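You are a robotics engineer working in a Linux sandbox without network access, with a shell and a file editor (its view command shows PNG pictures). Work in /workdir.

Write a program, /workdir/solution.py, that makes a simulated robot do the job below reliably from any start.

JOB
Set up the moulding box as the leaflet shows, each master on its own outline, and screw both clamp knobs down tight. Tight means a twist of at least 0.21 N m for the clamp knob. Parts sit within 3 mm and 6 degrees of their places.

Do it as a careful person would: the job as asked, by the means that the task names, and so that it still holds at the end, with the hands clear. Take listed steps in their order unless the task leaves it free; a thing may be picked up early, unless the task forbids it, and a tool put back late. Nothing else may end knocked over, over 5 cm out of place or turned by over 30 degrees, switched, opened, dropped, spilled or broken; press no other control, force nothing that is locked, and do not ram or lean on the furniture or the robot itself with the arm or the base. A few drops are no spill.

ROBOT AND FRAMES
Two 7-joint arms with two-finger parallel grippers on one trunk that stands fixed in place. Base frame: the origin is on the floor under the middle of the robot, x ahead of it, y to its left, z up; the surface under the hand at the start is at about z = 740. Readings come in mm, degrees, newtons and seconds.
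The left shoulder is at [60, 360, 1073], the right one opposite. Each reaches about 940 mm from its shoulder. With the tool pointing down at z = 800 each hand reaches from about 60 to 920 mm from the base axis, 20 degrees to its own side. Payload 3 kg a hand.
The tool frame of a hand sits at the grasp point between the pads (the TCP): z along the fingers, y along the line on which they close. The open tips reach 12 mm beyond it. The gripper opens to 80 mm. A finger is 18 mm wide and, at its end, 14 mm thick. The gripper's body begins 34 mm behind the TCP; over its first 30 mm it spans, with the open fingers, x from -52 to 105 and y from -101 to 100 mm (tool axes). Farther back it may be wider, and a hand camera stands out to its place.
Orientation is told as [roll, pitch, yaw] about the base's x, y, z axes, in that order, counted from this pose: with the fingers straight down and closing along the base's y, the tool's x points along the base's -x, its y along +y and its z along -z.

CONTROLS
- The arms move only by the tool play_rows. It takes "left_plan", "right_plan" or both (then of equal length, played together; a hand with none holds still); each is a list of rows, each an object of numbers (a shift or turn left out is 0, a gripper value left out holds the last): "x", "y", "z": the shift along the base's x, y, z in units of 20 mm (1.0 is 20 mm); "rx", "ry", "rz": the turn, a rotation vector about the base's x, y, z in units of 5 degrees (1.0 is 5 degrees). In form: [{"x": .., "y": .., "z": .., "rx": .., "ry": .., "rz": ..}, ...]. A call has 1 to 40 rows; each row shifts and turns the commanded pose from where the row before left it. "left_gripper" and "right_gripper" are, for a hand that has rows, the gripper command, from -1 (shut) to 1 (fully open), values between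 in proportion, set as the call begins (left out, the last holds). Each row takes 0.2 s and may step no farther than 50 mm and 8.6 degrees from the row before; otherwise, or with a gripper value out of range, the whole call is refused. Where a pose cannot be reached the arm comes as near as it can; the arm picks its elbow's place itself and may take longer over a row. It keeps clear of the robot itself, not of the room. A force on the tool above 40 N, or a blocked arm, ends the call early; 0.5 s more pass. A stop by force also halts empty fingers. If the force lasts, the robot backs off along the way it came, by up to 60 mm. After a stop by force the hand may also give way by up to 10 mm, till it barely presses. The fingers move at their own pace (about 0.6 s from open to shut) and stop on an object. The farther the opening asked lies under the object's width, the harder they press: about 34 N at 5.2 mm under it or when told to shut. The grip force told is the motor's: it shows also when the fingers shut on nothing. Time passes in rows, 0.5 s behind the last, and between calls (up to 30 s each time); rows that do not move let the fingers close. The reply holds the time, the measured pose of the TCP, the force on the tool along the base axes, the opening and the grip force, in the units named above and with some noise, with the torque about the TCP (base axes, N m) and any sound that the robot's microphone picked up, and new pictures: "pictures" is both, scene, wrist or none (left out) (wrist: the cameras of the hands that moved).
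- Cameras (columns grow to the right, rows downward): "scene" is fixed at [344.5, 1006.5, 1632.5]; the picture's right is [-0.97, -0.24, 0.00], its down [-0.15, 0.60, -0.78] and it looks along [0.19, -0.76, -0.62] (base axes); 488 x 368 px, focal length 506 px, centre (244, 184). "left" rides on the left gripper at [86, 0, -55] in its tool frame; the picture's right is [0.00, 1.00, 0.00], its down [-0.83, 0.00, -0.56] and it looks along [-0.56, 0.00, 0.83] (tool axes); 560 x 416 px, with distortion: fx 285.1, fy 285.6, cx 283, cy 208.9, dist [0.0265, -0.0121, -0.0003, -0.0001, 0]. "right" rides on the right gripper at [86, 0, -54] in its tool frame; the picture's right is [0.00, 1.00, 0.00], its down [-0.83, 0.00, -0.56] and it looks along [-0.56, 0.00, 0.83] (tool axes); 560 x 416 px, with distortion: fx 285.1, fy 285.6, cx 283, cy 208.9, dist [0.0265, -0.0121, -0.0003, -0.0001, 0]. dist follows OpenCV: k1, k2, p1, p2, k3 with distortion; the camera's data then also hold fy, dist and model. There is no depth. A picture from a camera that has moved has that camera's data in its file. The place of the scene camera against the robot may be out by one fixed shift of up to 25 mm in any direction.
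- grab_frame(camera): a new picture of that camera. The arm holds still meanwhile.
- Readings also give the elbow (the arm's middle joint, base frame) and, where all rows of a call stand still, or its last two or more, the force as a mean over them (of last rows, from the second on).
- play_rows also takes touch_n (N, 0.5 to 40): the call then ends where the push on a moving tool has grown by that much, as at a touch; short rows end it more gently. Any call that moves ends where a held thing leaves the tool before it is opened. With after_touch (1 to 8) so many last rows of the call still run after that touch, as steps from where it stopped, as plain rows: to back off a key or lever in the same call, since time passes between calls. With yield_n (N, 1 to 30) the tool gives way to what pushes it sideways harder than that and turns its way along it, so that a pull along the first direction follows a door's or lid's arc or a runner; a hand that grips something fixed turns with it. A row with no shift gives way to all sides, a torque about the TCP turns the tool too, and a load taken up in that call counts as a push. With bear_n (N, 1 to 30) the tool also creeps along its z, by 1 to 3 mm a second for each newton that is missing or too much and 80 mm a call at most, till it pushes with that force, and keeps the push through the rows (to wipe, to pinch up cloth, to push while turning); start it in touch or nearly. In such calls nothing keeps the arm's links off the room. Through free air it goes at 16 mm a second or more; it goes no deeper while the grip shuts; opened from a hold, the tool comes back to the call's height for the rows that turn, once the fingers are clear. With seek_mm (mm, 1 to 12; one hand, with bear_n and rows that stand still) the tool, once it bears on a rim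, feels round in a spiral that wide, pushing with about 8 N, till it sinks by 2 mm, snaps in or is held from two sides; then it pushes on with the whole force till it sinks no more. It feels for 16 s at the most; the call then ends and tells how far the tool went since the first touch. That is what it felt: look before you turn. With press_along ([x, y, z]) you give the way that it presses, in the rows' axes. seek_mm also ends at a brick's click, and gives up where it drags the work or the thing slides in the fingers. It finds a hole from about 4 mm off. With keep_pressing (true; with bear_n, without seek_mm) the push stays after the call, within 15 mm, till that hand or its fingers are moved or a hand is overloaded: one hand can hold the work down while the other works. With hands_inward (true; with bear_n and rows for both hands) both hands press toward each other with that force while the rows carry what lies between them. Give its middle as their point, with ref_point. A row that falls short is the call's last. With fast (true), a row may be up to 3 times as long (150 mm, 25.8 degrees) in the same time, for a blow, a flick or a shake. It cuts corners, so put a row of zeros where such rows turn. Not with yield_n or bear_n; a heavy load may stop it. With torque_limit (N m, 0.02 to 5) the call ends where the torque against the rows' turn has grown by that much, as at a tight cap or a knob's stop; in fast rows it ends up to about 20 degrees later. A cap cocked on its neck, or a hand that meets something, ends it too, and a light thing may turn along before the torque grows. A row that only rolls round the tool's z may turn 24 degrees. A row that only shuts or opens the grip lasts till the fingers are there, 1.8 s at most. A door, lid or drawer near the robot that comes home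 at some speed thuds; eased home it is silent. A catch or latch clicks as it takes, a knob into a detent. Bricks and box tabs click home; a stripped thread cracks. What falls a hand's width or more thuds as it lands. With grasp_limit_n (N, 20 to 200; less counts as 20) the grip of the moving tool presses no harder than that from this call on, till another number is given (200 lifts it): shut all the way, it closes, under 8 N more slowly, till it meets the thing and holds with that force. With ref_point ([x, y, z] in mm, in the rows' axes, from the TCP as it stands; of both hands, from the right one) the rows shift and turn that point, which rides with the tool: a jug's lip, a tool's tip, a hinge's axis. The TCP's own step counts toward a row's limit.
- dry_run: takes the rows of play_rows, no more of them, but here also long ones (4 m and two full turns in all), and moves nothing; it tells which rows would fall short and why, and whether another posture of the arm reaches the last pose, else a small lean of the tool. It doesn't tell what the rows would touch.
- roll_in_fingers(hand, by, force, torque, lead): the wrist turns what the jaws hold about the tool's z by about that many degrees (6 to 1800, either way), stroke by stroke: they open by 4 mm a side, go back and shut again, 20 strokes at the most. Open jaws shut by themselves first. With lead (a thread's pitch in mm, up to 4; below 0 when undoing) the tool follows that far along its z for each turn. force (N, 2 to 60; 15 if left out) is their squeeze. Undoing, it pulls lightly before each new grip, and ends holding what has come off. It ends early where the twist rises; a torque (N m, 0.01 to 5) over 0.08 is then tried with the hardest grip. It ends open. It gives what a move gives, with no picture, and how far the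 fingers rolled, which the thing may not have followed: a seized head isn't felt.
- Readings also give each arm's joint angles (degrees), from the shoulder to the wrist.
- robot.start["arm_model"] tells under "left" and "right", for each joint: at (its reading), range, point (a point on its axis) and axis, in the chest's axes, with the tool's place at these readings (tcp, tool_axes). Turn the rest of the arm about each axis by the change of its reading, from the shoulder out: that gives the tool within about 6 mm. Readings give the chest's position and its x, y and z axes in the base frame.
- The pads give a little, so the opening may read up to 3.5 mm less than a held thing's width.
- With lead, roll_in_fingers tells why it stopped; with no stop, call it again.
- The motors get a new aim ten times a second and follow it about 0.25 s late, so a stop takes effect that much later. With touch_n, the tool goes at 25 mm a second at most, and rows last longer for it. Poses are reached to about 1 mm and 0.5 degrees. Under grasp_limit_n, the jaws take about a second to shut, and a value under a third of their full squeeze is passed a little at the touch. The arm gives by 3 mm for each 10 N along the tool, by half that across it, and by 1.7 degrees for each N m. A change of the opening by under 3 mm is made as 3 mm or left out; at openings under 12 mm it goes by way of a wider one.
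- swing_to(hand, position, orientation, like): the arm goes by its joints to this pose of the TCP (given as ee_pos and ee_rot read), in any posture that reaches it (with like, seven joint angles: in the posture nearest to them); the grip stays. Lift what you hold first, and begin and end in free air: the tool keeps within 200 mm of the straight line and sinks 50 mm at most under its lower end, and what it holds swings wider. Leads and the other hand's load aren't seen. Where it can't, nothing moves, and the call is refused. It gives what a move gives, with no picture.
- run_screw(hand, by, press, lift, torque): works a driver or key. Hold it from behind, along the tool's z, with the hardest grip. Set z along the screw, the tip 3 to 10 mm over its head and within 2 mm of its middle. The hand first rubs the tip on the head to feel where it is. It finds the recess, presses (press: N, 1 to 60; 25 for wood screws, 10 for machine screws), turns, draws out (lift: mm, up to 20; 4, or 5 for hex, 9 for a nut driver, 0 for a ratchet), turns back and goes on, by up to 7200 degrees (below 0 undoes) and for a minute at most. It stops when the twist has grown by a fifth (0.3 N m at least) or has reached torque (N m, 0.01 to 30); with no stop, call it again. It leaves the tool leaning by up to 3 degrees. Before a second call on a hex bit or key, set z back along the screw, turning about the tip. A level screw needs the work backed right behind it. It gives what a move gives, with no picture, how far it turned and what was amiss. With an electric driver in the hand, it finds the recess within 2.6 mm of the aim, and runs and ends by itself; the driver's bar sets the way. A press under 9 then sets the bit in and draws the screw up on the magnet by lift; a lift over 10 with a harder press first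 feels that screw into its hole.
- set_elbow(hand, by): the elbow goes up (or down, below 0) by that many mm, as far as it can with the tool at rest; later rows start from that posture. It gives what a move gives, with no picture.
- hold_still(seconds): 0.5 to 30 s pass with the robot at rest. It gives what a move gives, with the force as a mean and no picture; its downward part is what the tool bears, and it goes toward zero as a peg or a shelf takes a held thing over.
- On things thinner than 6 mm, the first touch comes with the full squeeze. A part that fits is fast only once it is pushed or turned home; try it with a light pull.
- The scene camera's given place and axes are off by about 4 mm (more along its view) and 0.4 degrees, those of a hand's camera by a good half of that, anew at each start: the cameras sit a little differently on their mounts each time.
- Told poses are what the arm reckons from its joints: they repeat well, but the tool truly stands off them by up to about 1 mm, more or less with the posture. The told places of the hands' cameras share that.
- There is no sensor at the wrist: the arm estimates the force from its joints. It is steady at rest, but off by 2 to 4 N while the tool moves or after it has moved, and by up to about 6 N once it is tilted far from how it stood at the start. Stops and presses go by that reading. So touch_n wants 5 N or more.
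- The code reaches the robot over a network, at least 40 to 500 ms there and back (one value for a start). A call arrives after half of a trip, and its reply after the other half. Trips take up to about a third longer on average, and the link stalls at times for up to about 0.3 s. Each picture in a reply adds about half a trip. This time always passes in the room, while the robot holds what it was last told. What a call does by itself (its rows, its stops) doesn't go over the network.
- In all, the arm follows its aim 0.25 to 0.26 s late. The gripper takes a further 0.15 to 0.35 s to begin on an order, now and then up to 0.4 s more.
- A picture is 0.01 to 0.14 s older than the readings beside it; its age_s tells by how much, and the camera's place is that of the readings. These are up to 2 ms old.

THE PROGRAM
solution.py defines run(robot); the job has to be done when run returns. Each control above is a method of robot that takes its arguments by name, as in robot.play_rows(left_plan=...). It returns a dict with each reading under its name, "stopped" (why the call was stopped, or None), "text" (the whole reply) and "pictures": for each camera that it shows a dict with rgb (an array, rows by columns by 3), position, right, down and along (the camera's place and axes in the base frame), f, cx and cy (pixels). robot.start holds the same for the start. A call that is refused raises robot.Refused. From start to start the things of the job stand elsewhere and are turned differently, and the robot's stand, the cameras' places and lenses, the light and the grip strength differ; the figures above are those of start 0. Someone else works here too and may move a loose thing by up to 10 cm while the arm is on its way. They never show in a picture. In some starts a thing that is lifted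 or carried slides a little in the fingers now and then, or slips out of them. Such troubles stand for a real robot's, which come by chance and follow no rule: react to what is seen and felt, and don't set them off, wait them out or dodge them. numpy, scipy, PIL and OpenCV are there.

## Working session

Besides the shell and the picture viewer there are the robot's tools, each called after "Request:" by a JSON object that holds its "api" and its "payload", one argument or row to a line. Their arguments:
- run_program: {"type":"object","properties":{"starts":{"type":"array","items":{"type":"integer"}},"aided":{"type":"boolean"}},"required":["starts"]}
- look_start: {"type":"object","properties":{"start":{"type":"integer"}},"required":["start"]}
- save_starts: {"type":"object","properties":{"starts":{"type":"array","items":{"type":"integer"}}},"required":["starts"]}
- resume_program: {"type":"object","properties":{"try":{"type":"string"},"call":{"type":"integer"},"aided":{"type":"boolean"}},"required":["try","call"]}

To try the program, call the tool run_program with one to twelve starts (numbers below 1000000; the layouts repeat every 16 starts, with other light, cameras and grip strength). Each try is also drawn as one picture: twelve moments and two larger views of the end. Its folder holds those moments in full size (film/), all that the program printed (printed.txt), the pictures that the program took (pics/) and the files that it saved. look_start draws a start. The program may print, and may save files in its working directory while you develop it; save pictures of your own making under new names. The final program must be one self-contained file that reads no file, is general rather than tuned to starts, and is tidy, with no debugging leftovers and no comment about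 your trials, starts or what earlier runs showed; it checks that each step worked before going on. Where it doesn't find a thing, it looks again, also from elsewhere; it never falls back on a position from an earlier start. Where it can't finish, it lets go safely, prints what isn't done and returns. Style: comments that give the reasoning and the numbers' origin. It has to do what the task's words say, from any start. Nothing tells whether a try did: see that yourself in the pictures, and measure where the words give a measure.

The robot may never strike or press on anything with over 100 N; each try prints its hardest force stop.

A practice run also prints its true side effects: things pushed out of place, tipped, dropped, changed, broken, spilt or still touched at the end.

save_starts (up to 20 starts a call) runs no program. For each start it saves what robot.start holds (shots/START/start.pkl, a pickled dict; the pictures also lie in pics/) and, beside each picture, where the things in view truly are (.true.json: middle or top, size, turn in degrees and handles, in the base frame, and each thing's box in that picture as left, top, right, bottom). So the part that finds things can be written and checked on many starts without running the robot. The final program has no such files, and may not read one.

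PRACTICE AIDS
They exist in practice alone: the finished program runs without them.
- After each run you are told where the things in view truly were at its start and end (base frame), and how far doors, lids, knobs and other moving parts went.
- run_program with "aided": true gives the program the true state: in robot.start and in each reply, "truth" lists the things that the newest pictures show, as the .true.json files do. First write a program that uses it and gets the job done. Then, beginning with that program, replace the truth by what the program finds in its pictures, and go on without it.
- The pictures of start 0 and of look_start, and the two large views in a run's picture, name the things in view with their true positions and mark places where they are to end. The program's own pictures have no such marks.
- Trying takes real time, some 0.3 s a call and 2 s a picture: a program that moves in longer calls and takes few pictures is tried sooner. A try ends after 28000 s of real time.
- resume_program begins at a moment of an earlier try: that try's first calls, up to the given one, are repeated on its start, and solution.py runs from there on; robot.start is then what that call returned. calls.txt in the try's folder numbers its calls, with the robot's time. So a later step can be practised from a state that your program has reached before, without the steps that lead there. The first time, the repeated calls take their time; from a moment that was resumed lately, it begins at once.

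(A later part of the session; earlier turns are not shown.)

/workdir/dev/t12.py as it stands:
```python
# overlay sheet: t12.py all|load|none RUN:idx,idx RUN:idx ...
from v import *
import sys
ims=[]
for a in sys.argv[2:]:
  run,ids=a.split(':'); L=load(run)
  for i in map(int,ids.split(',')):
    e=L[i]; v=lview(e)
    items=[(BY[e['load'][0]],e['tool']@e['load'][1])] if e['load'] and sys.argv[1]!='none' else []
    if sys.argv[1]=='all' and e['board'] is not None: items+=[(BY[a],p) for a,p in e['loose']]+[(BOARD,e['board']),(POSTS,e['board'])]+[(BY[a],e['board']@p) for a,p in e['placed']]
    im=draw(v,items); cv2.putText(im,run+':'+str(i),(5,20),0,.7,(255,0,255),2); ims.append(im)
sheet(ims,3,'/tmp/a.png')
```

```bash
cd /workdir && cat > dev/r.py <<'E'
import re,sys
L=open('/workdir/runs/%s/replies.txt'%sys.argv[1]).read().split('\n#')
want=set()
for a in sys.argv[2:]:
    a,_,b=a.partition('-'); want|=set(range(int(a),int(b or a)+1))
for l in L:
    n=int(re.match(r'#?(\d+)',l).group(1))
    if n in want:
        l=re.sub(r'\| \w+_(ft_torque|mean force|grasp_force): [^|]*','',l).replace('\n   ','').replace('right_','R').replace('left_','L')
        l=re.sub(r"\| \w+ joints allow a turn about the tool's z of: [^|]*",'',l).replace('; the commanded pose now lies on the row\'s line, as far along as the tool got','').replace('the force on the tool changed by as much as was asked','TOUCH')
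        print(l[:480])
E
python3 dev/r.py 020_start285 199-200 234-235 265-266 299-300 332-333 365-366 396-397; echo; python3 dev/r.py 020_start280 213 245 275 307 338 372; echo;  python3 dev/r.py 020_start275 133-134; cd dev; export OMP_NUM_THREADS=1; python3 t12.py all 20_285:50,51,59 20_280:55,75 20_275:33
```

```text
199 play_rows {'Lplan': 2} t: 532.7 | Lee_pos: [414.0, -19.9, 788.3] | Lee_rot: [-0.1, 0.0, -147.9] | Lft_force: [0.9, 3.0, 0.1] | Lwidth: 49.4 | Ljoint angles: [12.4, 30.9, 30.8, 130.3, -35.5, 26.9, -75.9] 
200 play_rows {'Lplan': 18, 'touch_n': 8} t: 536.0 | Lee_pos: [414.3, -19.6, 769.2] | Lee_rot: [0.0, 0.0, -147.8] | Lft_force: [0.3, 2.1, 0.4] | Lwidth: 49.4 | Ljoint angles: [14.3, 33.6, 28.3, 129.3, -37.9, 25.3, -74.2] | stopped in row 12 (left hand): TOUCH
234 play_rows {'Rplan': 2} t: 614.3 | Ree_pos: [414.9, -17.8, 788.4] | Ree_rot: [0.2, 0.1, 33.8] | Rft_force: [-1.1, 1.2, 0.3] | Rwidth: 50.0 | Rjoint angles: [20.5, 25.2, 20.1, 136.6, -23.1, 21.3, 26.7] 
235 play_rows {'Rplan': 18, 'touch_n': 8} t: 617.8 | Ree_pos: [415.6, -17.6, 769.0] | Ree_rot: [-0.5, 0.1, 33.6] | Rft_force: [0.3, 1.5, 0.6] | Rwidth: 49.8 | Rjoint angles: [23.3, 28.1, 16.9, 135.4, -25.9, 19.5, 29.3] | stopped in row 13 (right hand): TOUCH
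265 play_rows {'Lplan': 2} t: 684.2 | Lee_pos: [413.7, -17.3, 788.2] | Lee_rot: [-0.2, 0.1, -168.2] | Lft_force: [0.2, 1.8, -0.6] | Lwidth: 48.0 | Ljoint angles: [14.7, 30.0, 28.5, 130.9, -33.3, 26.2, -97.7] 
266 play_rows {'Lplan': 18, 'touch_n': 8} t: 687.7 | Lee_pos: [413.7, -17.4, 769.4] | Lee_rot: [-0.1, 0.1, -168.1] | Lft_force: [0.7, 2.2, -0.1] | Lwidth: 48.0 | Ljoint angles: [16.5, 32.7, 26.2, 129.9, -35.7, 24.3, -96.0] | stopped in row 13 (left hand): TOUCH
299 play_rows {'Lplan': 2} t: 761.8 | Lee_pos: [416.4, -20.4, 789.5] | Lee_rot: [0.0, 0.1, -135.6] | Lft_force: [0.6, 2.3, -1.0] | Lwidth: 50.0 | Ljoint angles: [17.0, 29.6, 26.5, 130.4, -30.7, 25.9, -67.1] 
300 play_rows {'Lplan': 18, 'touch_n': 8} t: 765.3 | Lee_pos: [416.6, -20.3, 769.1] | Lee_rot: [0.3, 0.1, -135.5] | Lft_force: [-1.1, 2.9, 0.3] | Lwidth: 50.0 | Ljoint angles: [18.9, 32.4, 23.9, 129.6, -33.3, 23.4, -65.1] | stopped in row 14 (left hand): TOUCH
332 play_rows {'Rplan': 2} t: 839.0 | Ree_pos: [413.4, -15.5, 788.7] | Ree_rot: [0.1, -0.2, 13.5] | Rft_force: [-1.3, 1.7, 1.0] | Rwidth: 48.0 | Rjoint angles: [5.5, 29.1, 33.6, 135.1, -39.6, 25.0, 58.9] 
333 play_rows {'Rplan': 18, 'touch_n': 8} t: 842.6 | Ree_pos: [413.6, -15.3, 769.2] | Ree_rot: [0.0, -0.2, 13.4] | Rft_force: [-0.7, 0.8, 0.3] | Rwidth: 48.0 | Rjoint angles: [8.2, 31.9, 30.3, 133.9, -42.4, 23.4, 61.1] | stopped in row 13 (right hand): TOUCH
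365 play_rows {'Rplan': 2} t: 913.1 | Ree_pos: [416.4, -18.8, 789.1] | Ree_rot: [0.2, 0.0, 45.5] | Rft_force: [-0.5, 1.7, -0.7] | Rwidth: 50.0 | Rjoint angles: [6.8, 28.4, 32.0, 135.3, -36.7, 24.6, 24.2] 
366 play_rows {'Rplan': 18, 'touch_n': 8} t: 916.6 | Ree_pos: [416.5, -19.0, 769.0] | Ree_rot: [-0.3, 0.3, 45.6] | Rft_force: [0.3, 0.5, 0.6] | Rwidth: 50.0 | Rjoint angles: [9.9, 31.2, 28.4, 134.0, -39.8, 23.2, 26.8] | stopped in row 13 (right hand): TOUCH
396 play_rows {'Lplan': 2} t: 983.8 | Lee_pos: [413.0, -20.3, 789.3] | Lee_rot: [0.3, -0.1, 148.2] | Lft_force: [-0.4, 2.0, 0.3] | Lwidth: 50.0 | Ljoint angles: [10.6, 31.4, 32.5, 130.3, -36.7, 27.4, -139.1] 
397 play_rows {'Lplan': 18, 'touch_n': 8} t: 988.3 | Lee_pos: [412.9, -20.8, 753.2] | Lee_rot: [0.2, -0.2, 148.1] | Lft_force: [-0.6, 2.0, -1.4] | Lwidth: 50.0 | Ljoint angles: [14.3, 36.5, 27.9, 128.1, -41.3, 24.5, -135.8] 

213 play_rows {'Rplan': 18, 'touch_n': 8} t: 445.6 | Ree_pos: [537.1, -91.8, 790.7] | Ree_rot: [-23.4, -28.6, 132.3] | Rft_force: [0.5, 1.4, 4.1] | Rwidth: 41.0 | Rjoint angles: [-29.8, 46.0, 51.1, 133.5, 13.7, 7.4, -130.8] | stopped in row 9 (right hand): TOUCH
245 play_rows {'Rplan': 18, 'touch_n': 8} t: 511.9 | Ree_pos: [536.7, -87.1, 792.3] | Ree_rot: [24.3, 37.1, -45.3] | Rft_force: [1.4, 3.3, 5.9] | Rwidth: 41.0 | Rjoint angles: [18.0, 30.7, 4.1, 124.2, 74.9, 41.6, 9.2] | stopped in row 8 (right hand): TOUCH
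275 play_rows {'Rplan': 18, 'touch_n': 8} t: 568.3 | Ree_pos: [536.2, -90.6, 788.1] | Ree_rot: [-20.7, -14.6, 126.4] | Rft_force: [0.9, 1.4, 2.8] | Rwidth: 41.0 | Rjoint angles: [-10.8, 35.9, 36.0, 136.5, 6.1, -2.6, -113.0] | stopped in row 10 (right hand): TOUCH
307 play_rows {'Rplan': 18, 'touch_n': 8} t: 635.2 | Ree_pos: [538.2, -89.7, 790.4] | Ree_rot: [20.9, 23.0, -51.8] | Rft_force: [3.1, 2.3, 1.8] | Rwidth: 41.0 | Rjoint angles: [25.2, 28.6, 3.4, 127.0, 76.3, 24.1, 12.8] | stopped in row 9 (right hand): TOUCH
338 play_rows {'Lplan': 18, 'touch_n': 8} t: 700.6 | Lee_pos: [536.6, -93.5, 786.8] | Lee_rot: [-20.7, -14.3, 125.3] | Lft_force: [-3.0, 0.0, 2.3] | Lwidth: 40.6 | Ljoint angles: [53.8, 48.2, -6.4, 89.0, -20.8, 56.8, -174.7] | stopped in row 12 (left hand): TOUCH
372 play_rows {'Lplan': 18, 'touch_n': 8} t: 780.4 | Lee_pos: [533.9, -86.5, 784.0] | Lee_rot: [-20.3, -5.5, 122.4] | Lft_force: [-0.5, -0.6, 1.4] | Lwidth: 40.6 | Ljoint angles: [39.1, 43.6, 8.8, 98.9, -39.2, 46.0, -163.3] | stopped in row 12 (left hand): TOUCH

133 play_rows {'Rplan': 18, 'touch_n': 8} t: 261.9 | Ree_pos: [623.0, -76.3, 766.8] | Ree_rot: [-14.9, -28.8, -152.1] | Rft_force: [0.7, -1.1, 1.0] | Rwidth: 49.9 | Rjoint angles: [18.1, 57.2, 6.9, 74.2, 7.0, 78.5, -183.9] 
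134 play_rows {'Rplan': 1, 'Rgripper': -1.0} t: 263.6 | Ree_pos: [626.3, -75.8, 775.5] | Ree_rot: [-15.0, -28.4, -152.2] | Rft_force: [2.2, -1.5, 16.5] | Rwidth: 23.2 | Rjoint angles: [17.9, 56.5, 7.0, 74.0, 7.1, 79.0, -183.8] 
```

View /tmp/a.png

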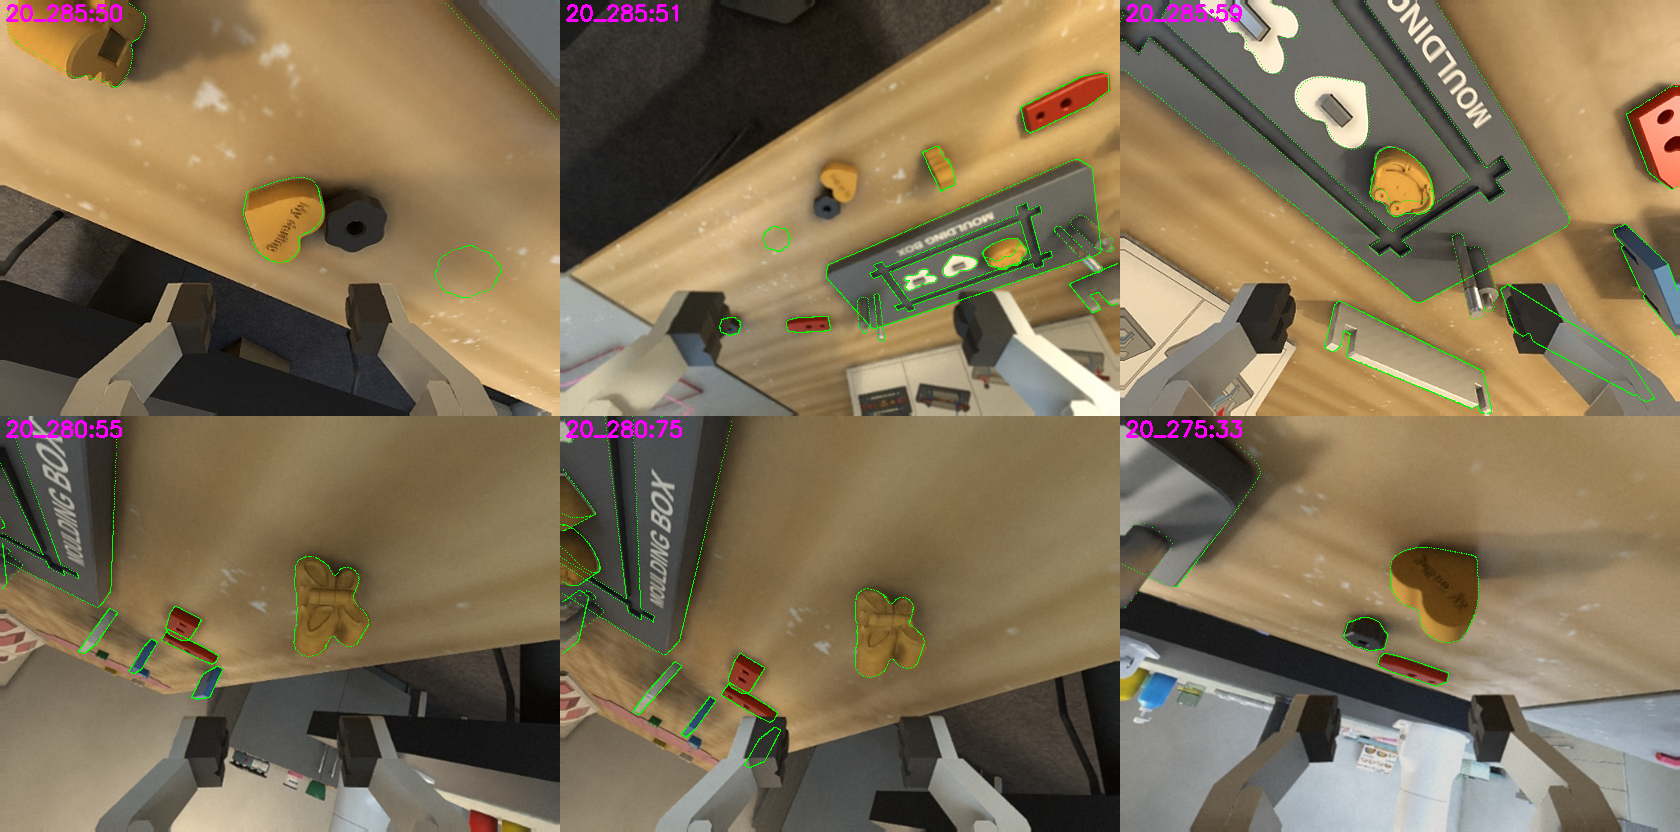

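```bash
cd /workdir; wc -l src/*; cat build.sh
```

```text
   167 src/a_geometry.py
   156 src/b_kit.py
   515 src/c_vision.py
   191 src/d_arm.py
   346 src/e_planning.py
   322 src/f_scene.py
   350 src/g_job.py
     2 src/z_main.py
  2049 total
#!/bin/sh
cd /workdir; python3 - "$@" <<'P'
import glob,sys
files=sorted(glob.glob('src/[a-x]_*.py'))+(sys.argv[1:] or glob.glob('src/z_*.py'))
s='\n\n\n'.join(open(f).read().strip('\n') for f in files)+'\n'
if not sys.argv[1:]: s=''.join(l for l in s.splitlines(True) if not l.rstrip().endswith('# DEBUG'))
open('solution.py','w').write(s)
P
```

```bash
cd /workdir; cat src/a_geometry.py src/b_kit.py src/d_arm.py
```

```text
"""Set up the moulding box.

Lengths are in mm, angles in degrees, poses are 4 x 4 matrices.
"""
import copy
import itertools
from collections import namedtuple

import cv2
import numpy as np
from scipy.ndimage import gaussian_filter, maximum_filter
from scipy.spatial.transform import Rotation


class Trouble(Exception):
    """A step did not go as it should: look again and try again."""


class NotFound(Trouble):
    """A search or a plan came to nothing, which is seldom better the next time."""


# ---------------------------------------------------------------- geometry

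TABLE = 740.0  # height of the table top, as the task gives it
UP = np.array([0.0, 0.0, 1.0])


def shift(x=0.0, y=0.0, z=0.0):
    pose = np.eye(4)
    pose[:3, 3] = x, y, z
    return pose


def spin(vector):
    """The turn by a rotation vector in degrees."""
    pose = np.eye(4)
    pose[:3, :3] = cv2.Rodrigues(np.radians(np.asarray(vector, float)))[0]
    return pose


def turn(x=0.0, y=0.0, z=0.0):
    """The turn about the fixed x, y and z axes, in that order."""
    return spin((0, 0, z)) @ spin((0, y, 0)) @ spin((x, 0, 0))


def nudge(six):
    """A small motion from three shifts and a rotation vector."""
    return shift(*six[:3]) @ spin(six[3:])


def turn_between(a, b):
    """The rotation vector, in base axes, that takes pose a to pose b."""
    return np.degrees(Rotation.from_matrix(b[:3, :3] @ a[:3, :3].T).as_rotvec())


def invert(pose):
    return np.linalg.inv(pose)


def moved(pose, points):
    return np.asarray(points, float) @ pose[:3, :3].T + pose[:3, 3]


def upended(up):
    """The least turn after which this direction of a thing points up."""
    pose = np.eye(4)
    pose[:3, :3] = Rotation.align_vectors([(0, 0, 1)], [up])[0].as_matrix()
    return pose


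def about(point, motion):
    """The motion, with its turn taken about this point."""
    return shift(*point) @ motion @ shift(*-np.asarray(point))


def apart(a, b):
    """The distance and the angle between two poses."""
    return length(a[:3, 3] - b[:3, 3]), length(turn_between(a, b))


def tilt(pose):
    return np.degrees(np.arccos(np.clip(pose[2, 2], -1, 1)))


def heading(pose):
    return np.degrees(np.arctan2(pose[1, 0], pose[0, 0]))


def wrap(angle, period=360.0):
    return (angle + period / 2) % period - period / 2


def length(vector):
    return float(np.linalg.norm(vector))


def unit(vector):
    return vector / (length(vector) + 1e-9)


def ramp(value, low, high):
    """0 at low, 1 at high, linear in between."""
    return np.clip((value - low) / (high - low), 0, 1)


def rectangle(x0, x1, y0, y1):
    return np.array([[x0, y0], [x1, y0], [x1, y1], [x0, y1]], float)


def circle(radius, x=0.0, lobes=0.0, corners=16):
    """A round outline about (x, 0), with six lobes of the given height."""
    angle = np.linspace(0, 2 * np.pi, corners, endpoint=False)
    radius = radius + lobes * np.cos(6 * angle)
    return np.c_[x + radius * np.cos(angle), radius * np.sin(angle)]


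def inset(outline, by):
    """The anticlockwise outline drawn inward by so much."""
    side = np.roll(outline, -1, 0) - outline
    side /= np.linalg.norm(side, axis=1)[:, None]
    after = side[:, ::-1] * (-1, 1)
    before = np.roll(after, 1, 0)
    return outline + by * (after + before) / (1 + (after * before).sum(1))[:, None]


def loft(outline, *levels, pose=np.eye(4)):
    """A solid as a stack of rings: the outline at each (height, inset)."""
    rings = [np.c_[inset(outline, by), np.full(len(outline), z)] for z, by in levels]
    return moved(pose, rings)


def prism(outline, bottom, top):
    return loft(outline, (bottom, 0), (top, 0))


def along_lines(starts, ends, spacing):
    """Evenly spread points on line segments, and the step vector at each."""
    points, steps = [], []
    for start, end in zip(starts, ends):
        count = max(1, round(length(end - start) / spacing))
        step = (end - start) / count
        points.append(start + np.outer(np.arange(count) + 0.5, step))
        steps.append(np.tile(step, (count, 1)))
    return np.vstack(points), np.vstack(steps)


def edge_points(solids, spacing):
    """Points and steps along all edges of some solids."""
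    starts, ends = [], []
    for rings in solids:
        starts += [rings.reshape(-1, 3), rings[:-1].reshape(-1, 3)]
        ends += [np.roll(rings, -1, 1).reshape(-1, 3), rings[1:].reshape(-1, 3)]
    return along_lines(np.vstack(starts), np.vstack(ends), spacing)


def skin_points(rings, spacing=6.0):
    """Points all over a solid, too close together for a finger to pass between."""
    points = [edge_points([rings], spacing / 2)[0]]
    for ring in (rings[0], rings[-1]):
        middle = ring.mean(0)
        axes = np.linalg.svd(ring - middle)[2][:2]
        flat = ((ring - middle) @ axes.T).astype(np.float32)
        grid = itertools.product(*map(np.arange, flat.min(0), flat.max(0), (spacing,) * 2))
        points += [middle + np.array(spot) @ axes for spot in grid
                   if cv2.pointPolygonTest(flat, tuple(map(float, spot)), False) > 0]
    return np.vstack(points)
# ---------------------------------------------------------------- the kit
# All sizes were measured in rectified close-up pictures of the kit. Each
# shape stands upright in its own frame, with the origin under its middle.


def traced(text):
    return np.array([pair.split(",") for pair in text.split()], float)


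# The outlines painted on the board, each about its key. A master is 0.2 mm
# smaller all round than its outline.
OUTLINES = {
    "frog": traced("""
        22.2,0.1 21.2,3.0 15.2,8.5 12.3,14.4 10.4,16.5 8.5,17.3 6.0,17.6 3.2,16.5 0.3,14.7
        -2.2,14.6 -6.4,16.8 -9.1,17.0 -11.3,16.3 -12.8,14.9 -13.6,13.3 -14.7,8.6 -16.2,6.7
        -19.8,3.8 -21.0,2.5 -22.2,-0.3 -22.3,-3.7 -20.6,-7.7 -18.6,-10.0 -16.1,-12.0
        -13.0,-13.5 -8.3,-14.9 -3.0,-15.5 0.3,-15.5 6.3,-14.9 12.4,-13.2 17.6,-10.6
        19.9,-8.5 21.7,-5.7 22.4,-2.8"""),
    "heart": traced("""
        17.3,14.4 12.7,15.3 8.5,15.0 5.0,13.7 1.5,11.0 -0.3,10.6 -5.3,13.6 -7.8,14.2
        -11.2,14.5 -14.8,13.8 -16.9,12.9 -19.3,11.2 -20.7,9.9 -22.4,6.3 -22.8,3.5
        -21.8,-0.7 -19.0,-4.9 -13.2,-10.6 -1.4,-20.2 0.1,-20.8 1.9,-20.2 14.0,-9.8
        17.5,-6.0 20.1,-2.2 22.0,3.5 21.7,8.8 20.0,11.9"""),
    "butterfly": traced("""
        -20.5,11.3 -21.6,8.9 -21.8,6.9 -20.4,2.9 -18.0,-0.1 -12.0,-3.0 -11.8,-4.3
        -15.4,-6.9 -16.7,-9.4 -16.8,-12.4 -15.5,-14.7 -13.0,-16.4 -10.5,-16.9 -7.9,-16.2
        -5.7,-15.0 -3.1,-12.6 -0.9,-11.7 2.2,-11.9 6.9,-14.4 10.1,-15.3 12.6,-14.9
        14.4,-13.9 16.2,-11.5 16.4,-9.0 15.4,-6.9 12.0,-5.0 12.0,-3.8 16.8,-2.2 19.0,-0.4
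        21.6,3.1 22.7,6.8 22.2,9.0 21.0,11.0 19.3,12.4 16.8,13.3 13.8,13.2 8.1,11.5
        4.4,12.8 1.8,9.8 0.1,9.1 -1.9,9.5 -4.1,12.9 -8.0,11.8 -12.2,13.5 -14.8,14.1
        -17.8,13.5"""),
}
KEY_X = {"frog": -54.0, "heart": 0.0, "butterfly": 54.0}
BOARD_TOP, GROOVE_FLOOR = 19.0, 14.0
LONG_GROOVE_Y, END_GROOVE_X, GROOVE_HALF = 39.0, 88.5, 5.8
WALL_HEIGHT = 44.0
STUD_X, STUD_TOP = 118.0, 84.0
HEEL_X, HEEL_TOP = 140.0, 58.0  # the post under a strap's heel, level with the walls
STRAP_HOLE_X, STRAP_HEIGHT = 2.0, 10.0  # its hole for the stud; its nose points to -x
KNOB_TIGHT = HEEL_TOP + STRAP_HEIGHT  # the height of a knob that is screwed down,
KNOB_LOOSE = KNOB_TIGHT + 7.5  # and of one that rests on the start of the thread


class Shape:
    """The model of one kind of thing.

    symmetry: the turn about z after which it is the same again.
    marks: (rings, the colour within or None) for outlines on its top.
    underside: points within and around a mark that only its underside has.
    """

    def __init__(self, name, colour, solids, symmetry=360, marks=(), underside=(), spacing=0.8):
        self.name, self.colour, self.solids = name, colour, solids
        self.symmetry, self.underside = symmetry, underside
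        self.twins = [turn(z=yaw) for yaw in range(0, 360, symmetry)]
        self.corners = np.vstack([rings.reshape(-1, 3) for rings in solids])
        self.bounds = np.stack([self.corners.min(0), self.corners.max(0)], 1)
        self.middle = self.bounds.mean(1)
        self.radius = np.linalg.norm(self.corners - self.middle, axis=1).max()
        self.edges = edge_points(solids, spacing)
        self.skin = np.vstack([skin_points(rings) for rings in solids])
        self.boxes = np.array([np.c_[rings.min((0, 1)), rings.max((0, 1))] for rings in solids])
        self.marks = [(*along_lines(np.vstack(rings), np.vstack(
            [np.roll(ring, -1, 0) for ring in rings]), spacing), within) for rings, within in marks]


def master(name, shoulder, top, bevel, relief):
    """A master, with a relief on top and the dark 17 x 9 pocket for its key underneath."""
    body = loft(inset(OUTLINES[name], 0.2), (0, 0), (shoulder, 0), (top, bevel))
    pocket = [(x, y, 0) for x in (-6, -3, 0, 3, 6) for y in (-2.5, 0, 2.5)]
    rim = [(x, y, 0) for x in (-8, -4, 0, 4, 8) for y in (-7, 7)]
    return Shape(name + " master", "ochre", [body, prism(circle(6), top, relief)],
                 underside=(np.array(pocket), np.array(rim)))


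def wall(name, colour, half, notch_x, notch_up):
    """A wall 10 thick with two half-lap notches, 11.6 wide, eased at the mouth."""
    profile = [(-half, 0), (half, 0), (half, WALL_HEIGHT)]
    for x in (notch_x, -notch_x):
        profile += [(x + 7.3, WALL_HEIGHT), (x + 5.8, WALL_HEIGHT - 2), (x + 5.8, 21.5),
                    (x - 5.8, 21.5), (x - 5.8, WALL_HEIGHT - 2), (x - 7.3, WALL_HEIGHT)]
    profile = np.array(profile + [(-half, WALL_HEIGHT)], float)
    stand = turn(x=90) if notch_up else shift(z=WALL_HEIGHT) @ turn(x=-90)
    solid = loft(profile, (-5, 0.7), (-4.3, 0), (4.3, 0), (5, 0.7), pose=stand)
    return Shape(name, colour, [solid], 180)


def knob():
    """A black grip with six lobes on a brass hub."""
    grip = loft(circle(15, lobes=1, corners=48), (5, 0.7), (5.7, 0), (16, 0), (17, 1))
    hub, rim = prism(circle(6.5), 0, 5)[0], prism(circle(12), 0, 5)[1]
    return Shape("clamp knob", "black", [grip, prism(circle(9), 0, 5)], 60, underside=(hub, rim))


def board():
    """The plate with its rounded corners, its white outlines and the rims of its grooves."""
    def mirrored(quarter):
        return np.vstack([quarter, quarter[::-1] * (-1, 1), -quarter, quarter[::-1] * (1, -1)])

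    def on_top(outline):
        return prism(outline, 0, BOARD_TOP)[1]

    plate = mirrored(circle(6, corners=16)[:5] + (154, 64))
    x0, x1 = END_GROOVE_X - GROOVE_HALF, END_GROOVE_X + GROOVE_HALF
    y0, y1 = LONG_GROOVE_Y - GROOVE_HALF, LONG_GROOVE_Y + GROOVE_HALF
    rims = [rectangle(-x0, x0, -y0, y0), mirrored(np.array(
        [(x1, y0), (106, y0), (106, y1), (x1, y1), (x1, 56), (x0, 56), (x0, y1)]))]
    paint = [OUTLINES[name] + (x, 0) for name, x in KEY_X.items()]
    return Shape("board", "slate", [loft(plate, (0, 0), (BOARD_TOP - 1, 0), (BOARD_TOP, 1))],
                 marks=[(list(map(on_top, paint)), "paint"), (list(map(on_top, rims)), None)],
                 spacing=1.5)


FROG = master("frog", 15, 16.5, 1, 17.7)
HEART = master("heart", 16.8, 17.8, 0.8, 18.5)
BUTTERFLY = master("butterfly", 14, 16, 1.4, 18.5)
MASTERS = (FROG, HEART, BUTTERFLY)
LONG_WALL = wall("long wall", "white", 105, END_GROOVE_X, True)
END_WALL = wall("end wall", "blue", 55, LONG_GROOVE_Y, False)
WALLS = (LONG_WALL, END_WALL)
STRAP = Shape("clamp strap", "red", [loft(
    traced("34,-13 34,13 -18,13 -34,8 -34,-8 -18,-13"),
    (0, 0.6), (0.6, 0), (STRAP_HEIGHT - 0.6, 0), (STRAP_HEIGHT, 0.6))])
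KNOB = knob()
BOARD = board()
POSTS = Shape("posts", None, [
    prism(circle(radius, side * x), BOARD_TOP, top) for side in (-1, 1)
    for radius, x, top in ((4, STUD_X, STUD_TOP), (8, HEEL_X, HEEL_TOP),
                           (3, HEEL_X, HEEL_TOP + 9))], spacing=4)
# An A3 sheet that leans back by 27 degrees over a flat foot; the origin is on its lower edge.
LEAFLET = Shape("leaflet", "paper", [
    loft(rectangle(-210, 210, 0, 297), (-2, 0), (0, 0), pose=turn(x=63)),
    prism(rectangle(-210, 210, 2, 193), 0, 2)], spacing=3)


class Thing:
    """A shape at a pose."""

    def __init__(self, shape, pose):
        self.shape, self.pose = shape, pose

    @property
    def middle(self):
        return moved(self.pose, self.shape.middle)

    @property
    def corners(self):
        return moved(self.pose, self.shape.corners)

    @property
    def solids(self):
        return [moved(self.pose, rings) for rings in self.shape.solids]

    def carried(self, pose):
        """The same thing, given that its own pose is told in this frame."""
        return Thing(self.shape, pose @ self.pose)
# ---------------------------------------------------------------- the arms

DOWN = np.diag([-1.0, 1.0, -1.0, 1.0])  # the tool's axes at roll, pitch and yaw 0
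Posture = namedtuple("Posture", "wrist slack swivel bend twist")


def split_turn(pose):
    """A tool's orientation as a yaw, and a lean (rotation vector) that comes before it."""
    _, _, z, w = Rotation.from_matrix((pose @ DOWN)[:3, :3]).as_quat()
    yaw = np.degrees(2 * np.arctan2(z, w))
    return yaw, turn_between(DOWN, turn(z=-yaw) @ pose)


def tool_pose(position, yaw, lean=(0, 0, 0)):
    return shift(*position) @ turn(z=yaw) @ spin(lean) @ DOWN


def camera_pose(picture):
    left, _, right = np.linalg.svd(np.c_[picture["right"], picture["down"], picture["along"]])
    pose = shift(*picture["position"])
    pose[:3, :3] = left @ right
    return pose


class Load(Thing):
    """A part in the tool frame. taken: how it lay there when the fingers shut."""

    def __init__(self, shape, pose):
        super().__init__(shape, pose)
        self.taken = pose


class Link:
    """The robot, with its newest readings."""

    def __init__(self, robot):
        self.robot, self.readings = robot, dict(robot.start)

    def call(self, control, **arguments):
        try:
            reply = getattr(self.robot, control)(**arguments)
        except self.robot.Refused as refusal:
            raise Trouble(f"{control} was refused: {refusal}") from refusal
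        self.readings.update(reply)
        return reply


class Arm:
    """One arm with its gripper and its camera."""

    # From robot.start["arm_model"]: the lengths from shoulder to elbow to wrist,
    # the kink of the forearm's axis, and the wrist's place against the TCP.
    UPPER, LOWER, KINK = 326.6, 392.8, np.radians(12.1)
    WRIST_BACK, WRIST_OUT = 207.0, 88.0

    def __init__(self, link, hand):
        self.link, self.hand = link, hand
        self.side = 1 if hand == "left" else -1
        start = link.robot.start
        self.shoulder = np.add(start["arm_model"][hand]["point"][0], start["chest position"])
        self.mount = invert(self.pose) @ camera_pose(start["pictures"][hand])
        self.fix = np.eye(4)  # the camera's true place against its told one
        self.load = None  # what the fingers hold
        self.shunned = []  # poses at which something went wrong
        # Out to its own side, clear of the work and of the other arm.
        self.home = tool_pose((380, 600 * self.side, TABLE + 290), 0)

    def reading(self, name):
        return self.link.readings[f"{self.hand}_{name}"]

    @property
    def pose(self):
        return shift(*self.reading("ee_pos")) @ turn(*self.reading("ee_rot")) @ DOWN

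    @property
    def opening(self):
        return self.reading("width")

    def view(self, things):
        """A new picture of these known things, and of what else is there."""
        picture = self.link.call("grab_frame", camera=self.hand)["pictures"][self.hand]
        told = camera_pose(picture)
        tool = told @ invert(self.mount)
        load = [self.load.carried(tool)] if self.load else []
        return View(picture, told @ self.fix, tool, self.opening, things + load)

    def posture(self, pose):
        """The arm at this pose with its elbow up.

        slack: how much farther it could stretch. bend: the angle between
        forearm and tool. swivel and twist: the angles of the joints before and
        after that, from the middle of their ranges of +-164 degrees. The wrist
        lies in the plane of forearm and tool, which depends on the wrist in
        turn: a few rounds settle that.
        """
        axis = pose[:3, 2]
        hub = pose[:3, 3] - self.WRIST_BACK * axis
        forearm, outward = unit(hub - self.shoulder), np.zeros(3)
        for _ in range(4):
            outward = unit(0.2 * outward + forearm - axis * (forearm @ axis))
            wrist = hub - self.WRIST_OUT * outward
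            way = wrist - self.shoulder
            span = length(way)
            cosine = (span ** 2 + self.LOWER ** 2 - self.UPPER ** 2) / (2 * span * self.LOWER)
            rise = np.arcsin(way[2] / span) - np.arccos(min(cosine, 1)) - self.KINK
            forearm = unit(way * (1, 1, 0)) * np.cos(rise) + (0, 0, np.sin(rise))
        bend = np.degrees(np.arctan2(forearm @ outward, forearm @ axis))
        roll = np.degrees(np.arctan2(-outward @ pose[:3, 1], -outward @ pose[:3, 0]))
        swivel = np.degrees(np.arccos(unit(np.cross(forearm, axis)) @ unit(np.cross(UP, forearm))))
        return Posture(wrist, self.UPPER + self.LOWER - span, swivel, bend,
                       wrap(roll + 45 * self.side))

    def reaches(self, pose):
        """Within the arm's length and its joints' ranges, and with the wrist off the trunk."""
        wrist, slack, swivel, bend, twist = self.posture(pose)
        return 1 < slack < 470 and swivel < 110 and bend > 12 and abs(twist) < 152 and wrist[0] > 230

    def bearing(self, point):
        """The direction from the shoulder to a point."""
        return np.degrees(np.arctan2(point[1] - self.shoulder[1], point[0] - self.shoulder[0]))

    def yaw(self, pose):
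        """The tool's yaw, counted so that a change of it never passes the joint's stop."""
        rough = self.posture(pose).twist + self.bearing(pose[:3, 3]) - 45 * self.side
        return rough + wrap(split_turn(pose)[0] - rough)

    def line(self, start, goal, step):
        """Poses along the straight way, at most a step and 8 degrees apart."""
        ends = [np.r_[pose[:3, 3], self.yaw(pose), split_turn(pose)[1]] for pose in (start, goal)]
        change = ends[1] - ends[0]
        count = max(1, length(change[:3]) / step, (abs(change[3]) + length(change[4:])) / 8)
        return [tool_pose(at[:3], at[3], at[4:])
                for at in np.linspace(*ends, int(np.ceil(count)) + 1)[1:]]

    def play(self, rows, **options):
        reply = self.link.call("play_rows", **{f"{self.hand}_plan": rows}, **options)
        if self.load and ("left the tool" in (reply["stopped"] or "") or self.opening < 4):
            raise Dropped(self)
        return reply

    def move(self, *corners, step=40, **options):
        """Go straight from corner to corner. Tells whether the last one was come to.

        The rows start from the measured pose, so the small lag that the arm
        rests with drops out of a move that goes on in the same direction.
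        """
        poses = [self.pose]
        for corner in corners:
            if len(poses) > 1:  # the arm lags: a row at rest keeps it from cutting the corner
                poses.append(poses[-1])
            poses += self.line(poses[-1], corner, step)
        rows = [dict(zip(("x", "y", "z", "rx", "ry", "rz"), map(float, np.r_[
            (b[:3, 3] - a[:3, 3]) / 20, turn_between(a, b) / 5])))
            for a, b in zip(poses, poses[1:])]
        stopped = any(self.play(rows[first:first + 40], **options)["stopped"]
                      for first in range(0, len(rows), 40))
        return not stopped and max(apart(self.pose, poses[-1])) < 5

    def rise(self, height, step=12):
        return self.move(shift(z=height) @ self.pose, step=step)

    def feel(self, goal):
        """Go slowly toward a pose till something is touched. Tells how far short it stopped."""
        self.move(goal, step=2, touch_n=8)  # 8 N: twice the error of the force in motion
        return length(self.pose[:3, 3] - goal[:3, 3])

    def rub(self, way):
        """Press the load down with 10 N while it goes this way, or else round in a spiral."""
        if length(way):
            rows = [dict(zip("xyz", map(float, way / 8 / 20)))] * 8 + [{}] * 4
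            self.play(rows, bear_n=10, press_along=[0, 0, -1])
        else:
            self.play([{}] * 5, bear_n=10, press_along=[0, 0, -1], seek_mm=4)

    def grip(self, opening):
        """Open the fingers to so many mm; 0 shuts them with full force."""
        self.play([{}], **{f"{self.hand}_gripper": float(np.clip(opening / 40 - 1, -1, 1))})

    def raise_elbow(self):
        """The elbow drifts sideways as the arm works; posture() needs it at the top."""
        joints = self.reading("joint angles")
        if abs(joints[2]) > 15 and abs(joints[1]) > 15:
            self.link.call("set_elbow", hand=self.hand, by=300)


class Dropped(Trouble):
    """What a hand held has slipped out of it."""

    def __init__(self, arm):
        super().__init__(f"the {arm.load.shape.name} slipped out of the fingers")
        self.thing, arm.load = arm.load.carried(arm.pose), None
```

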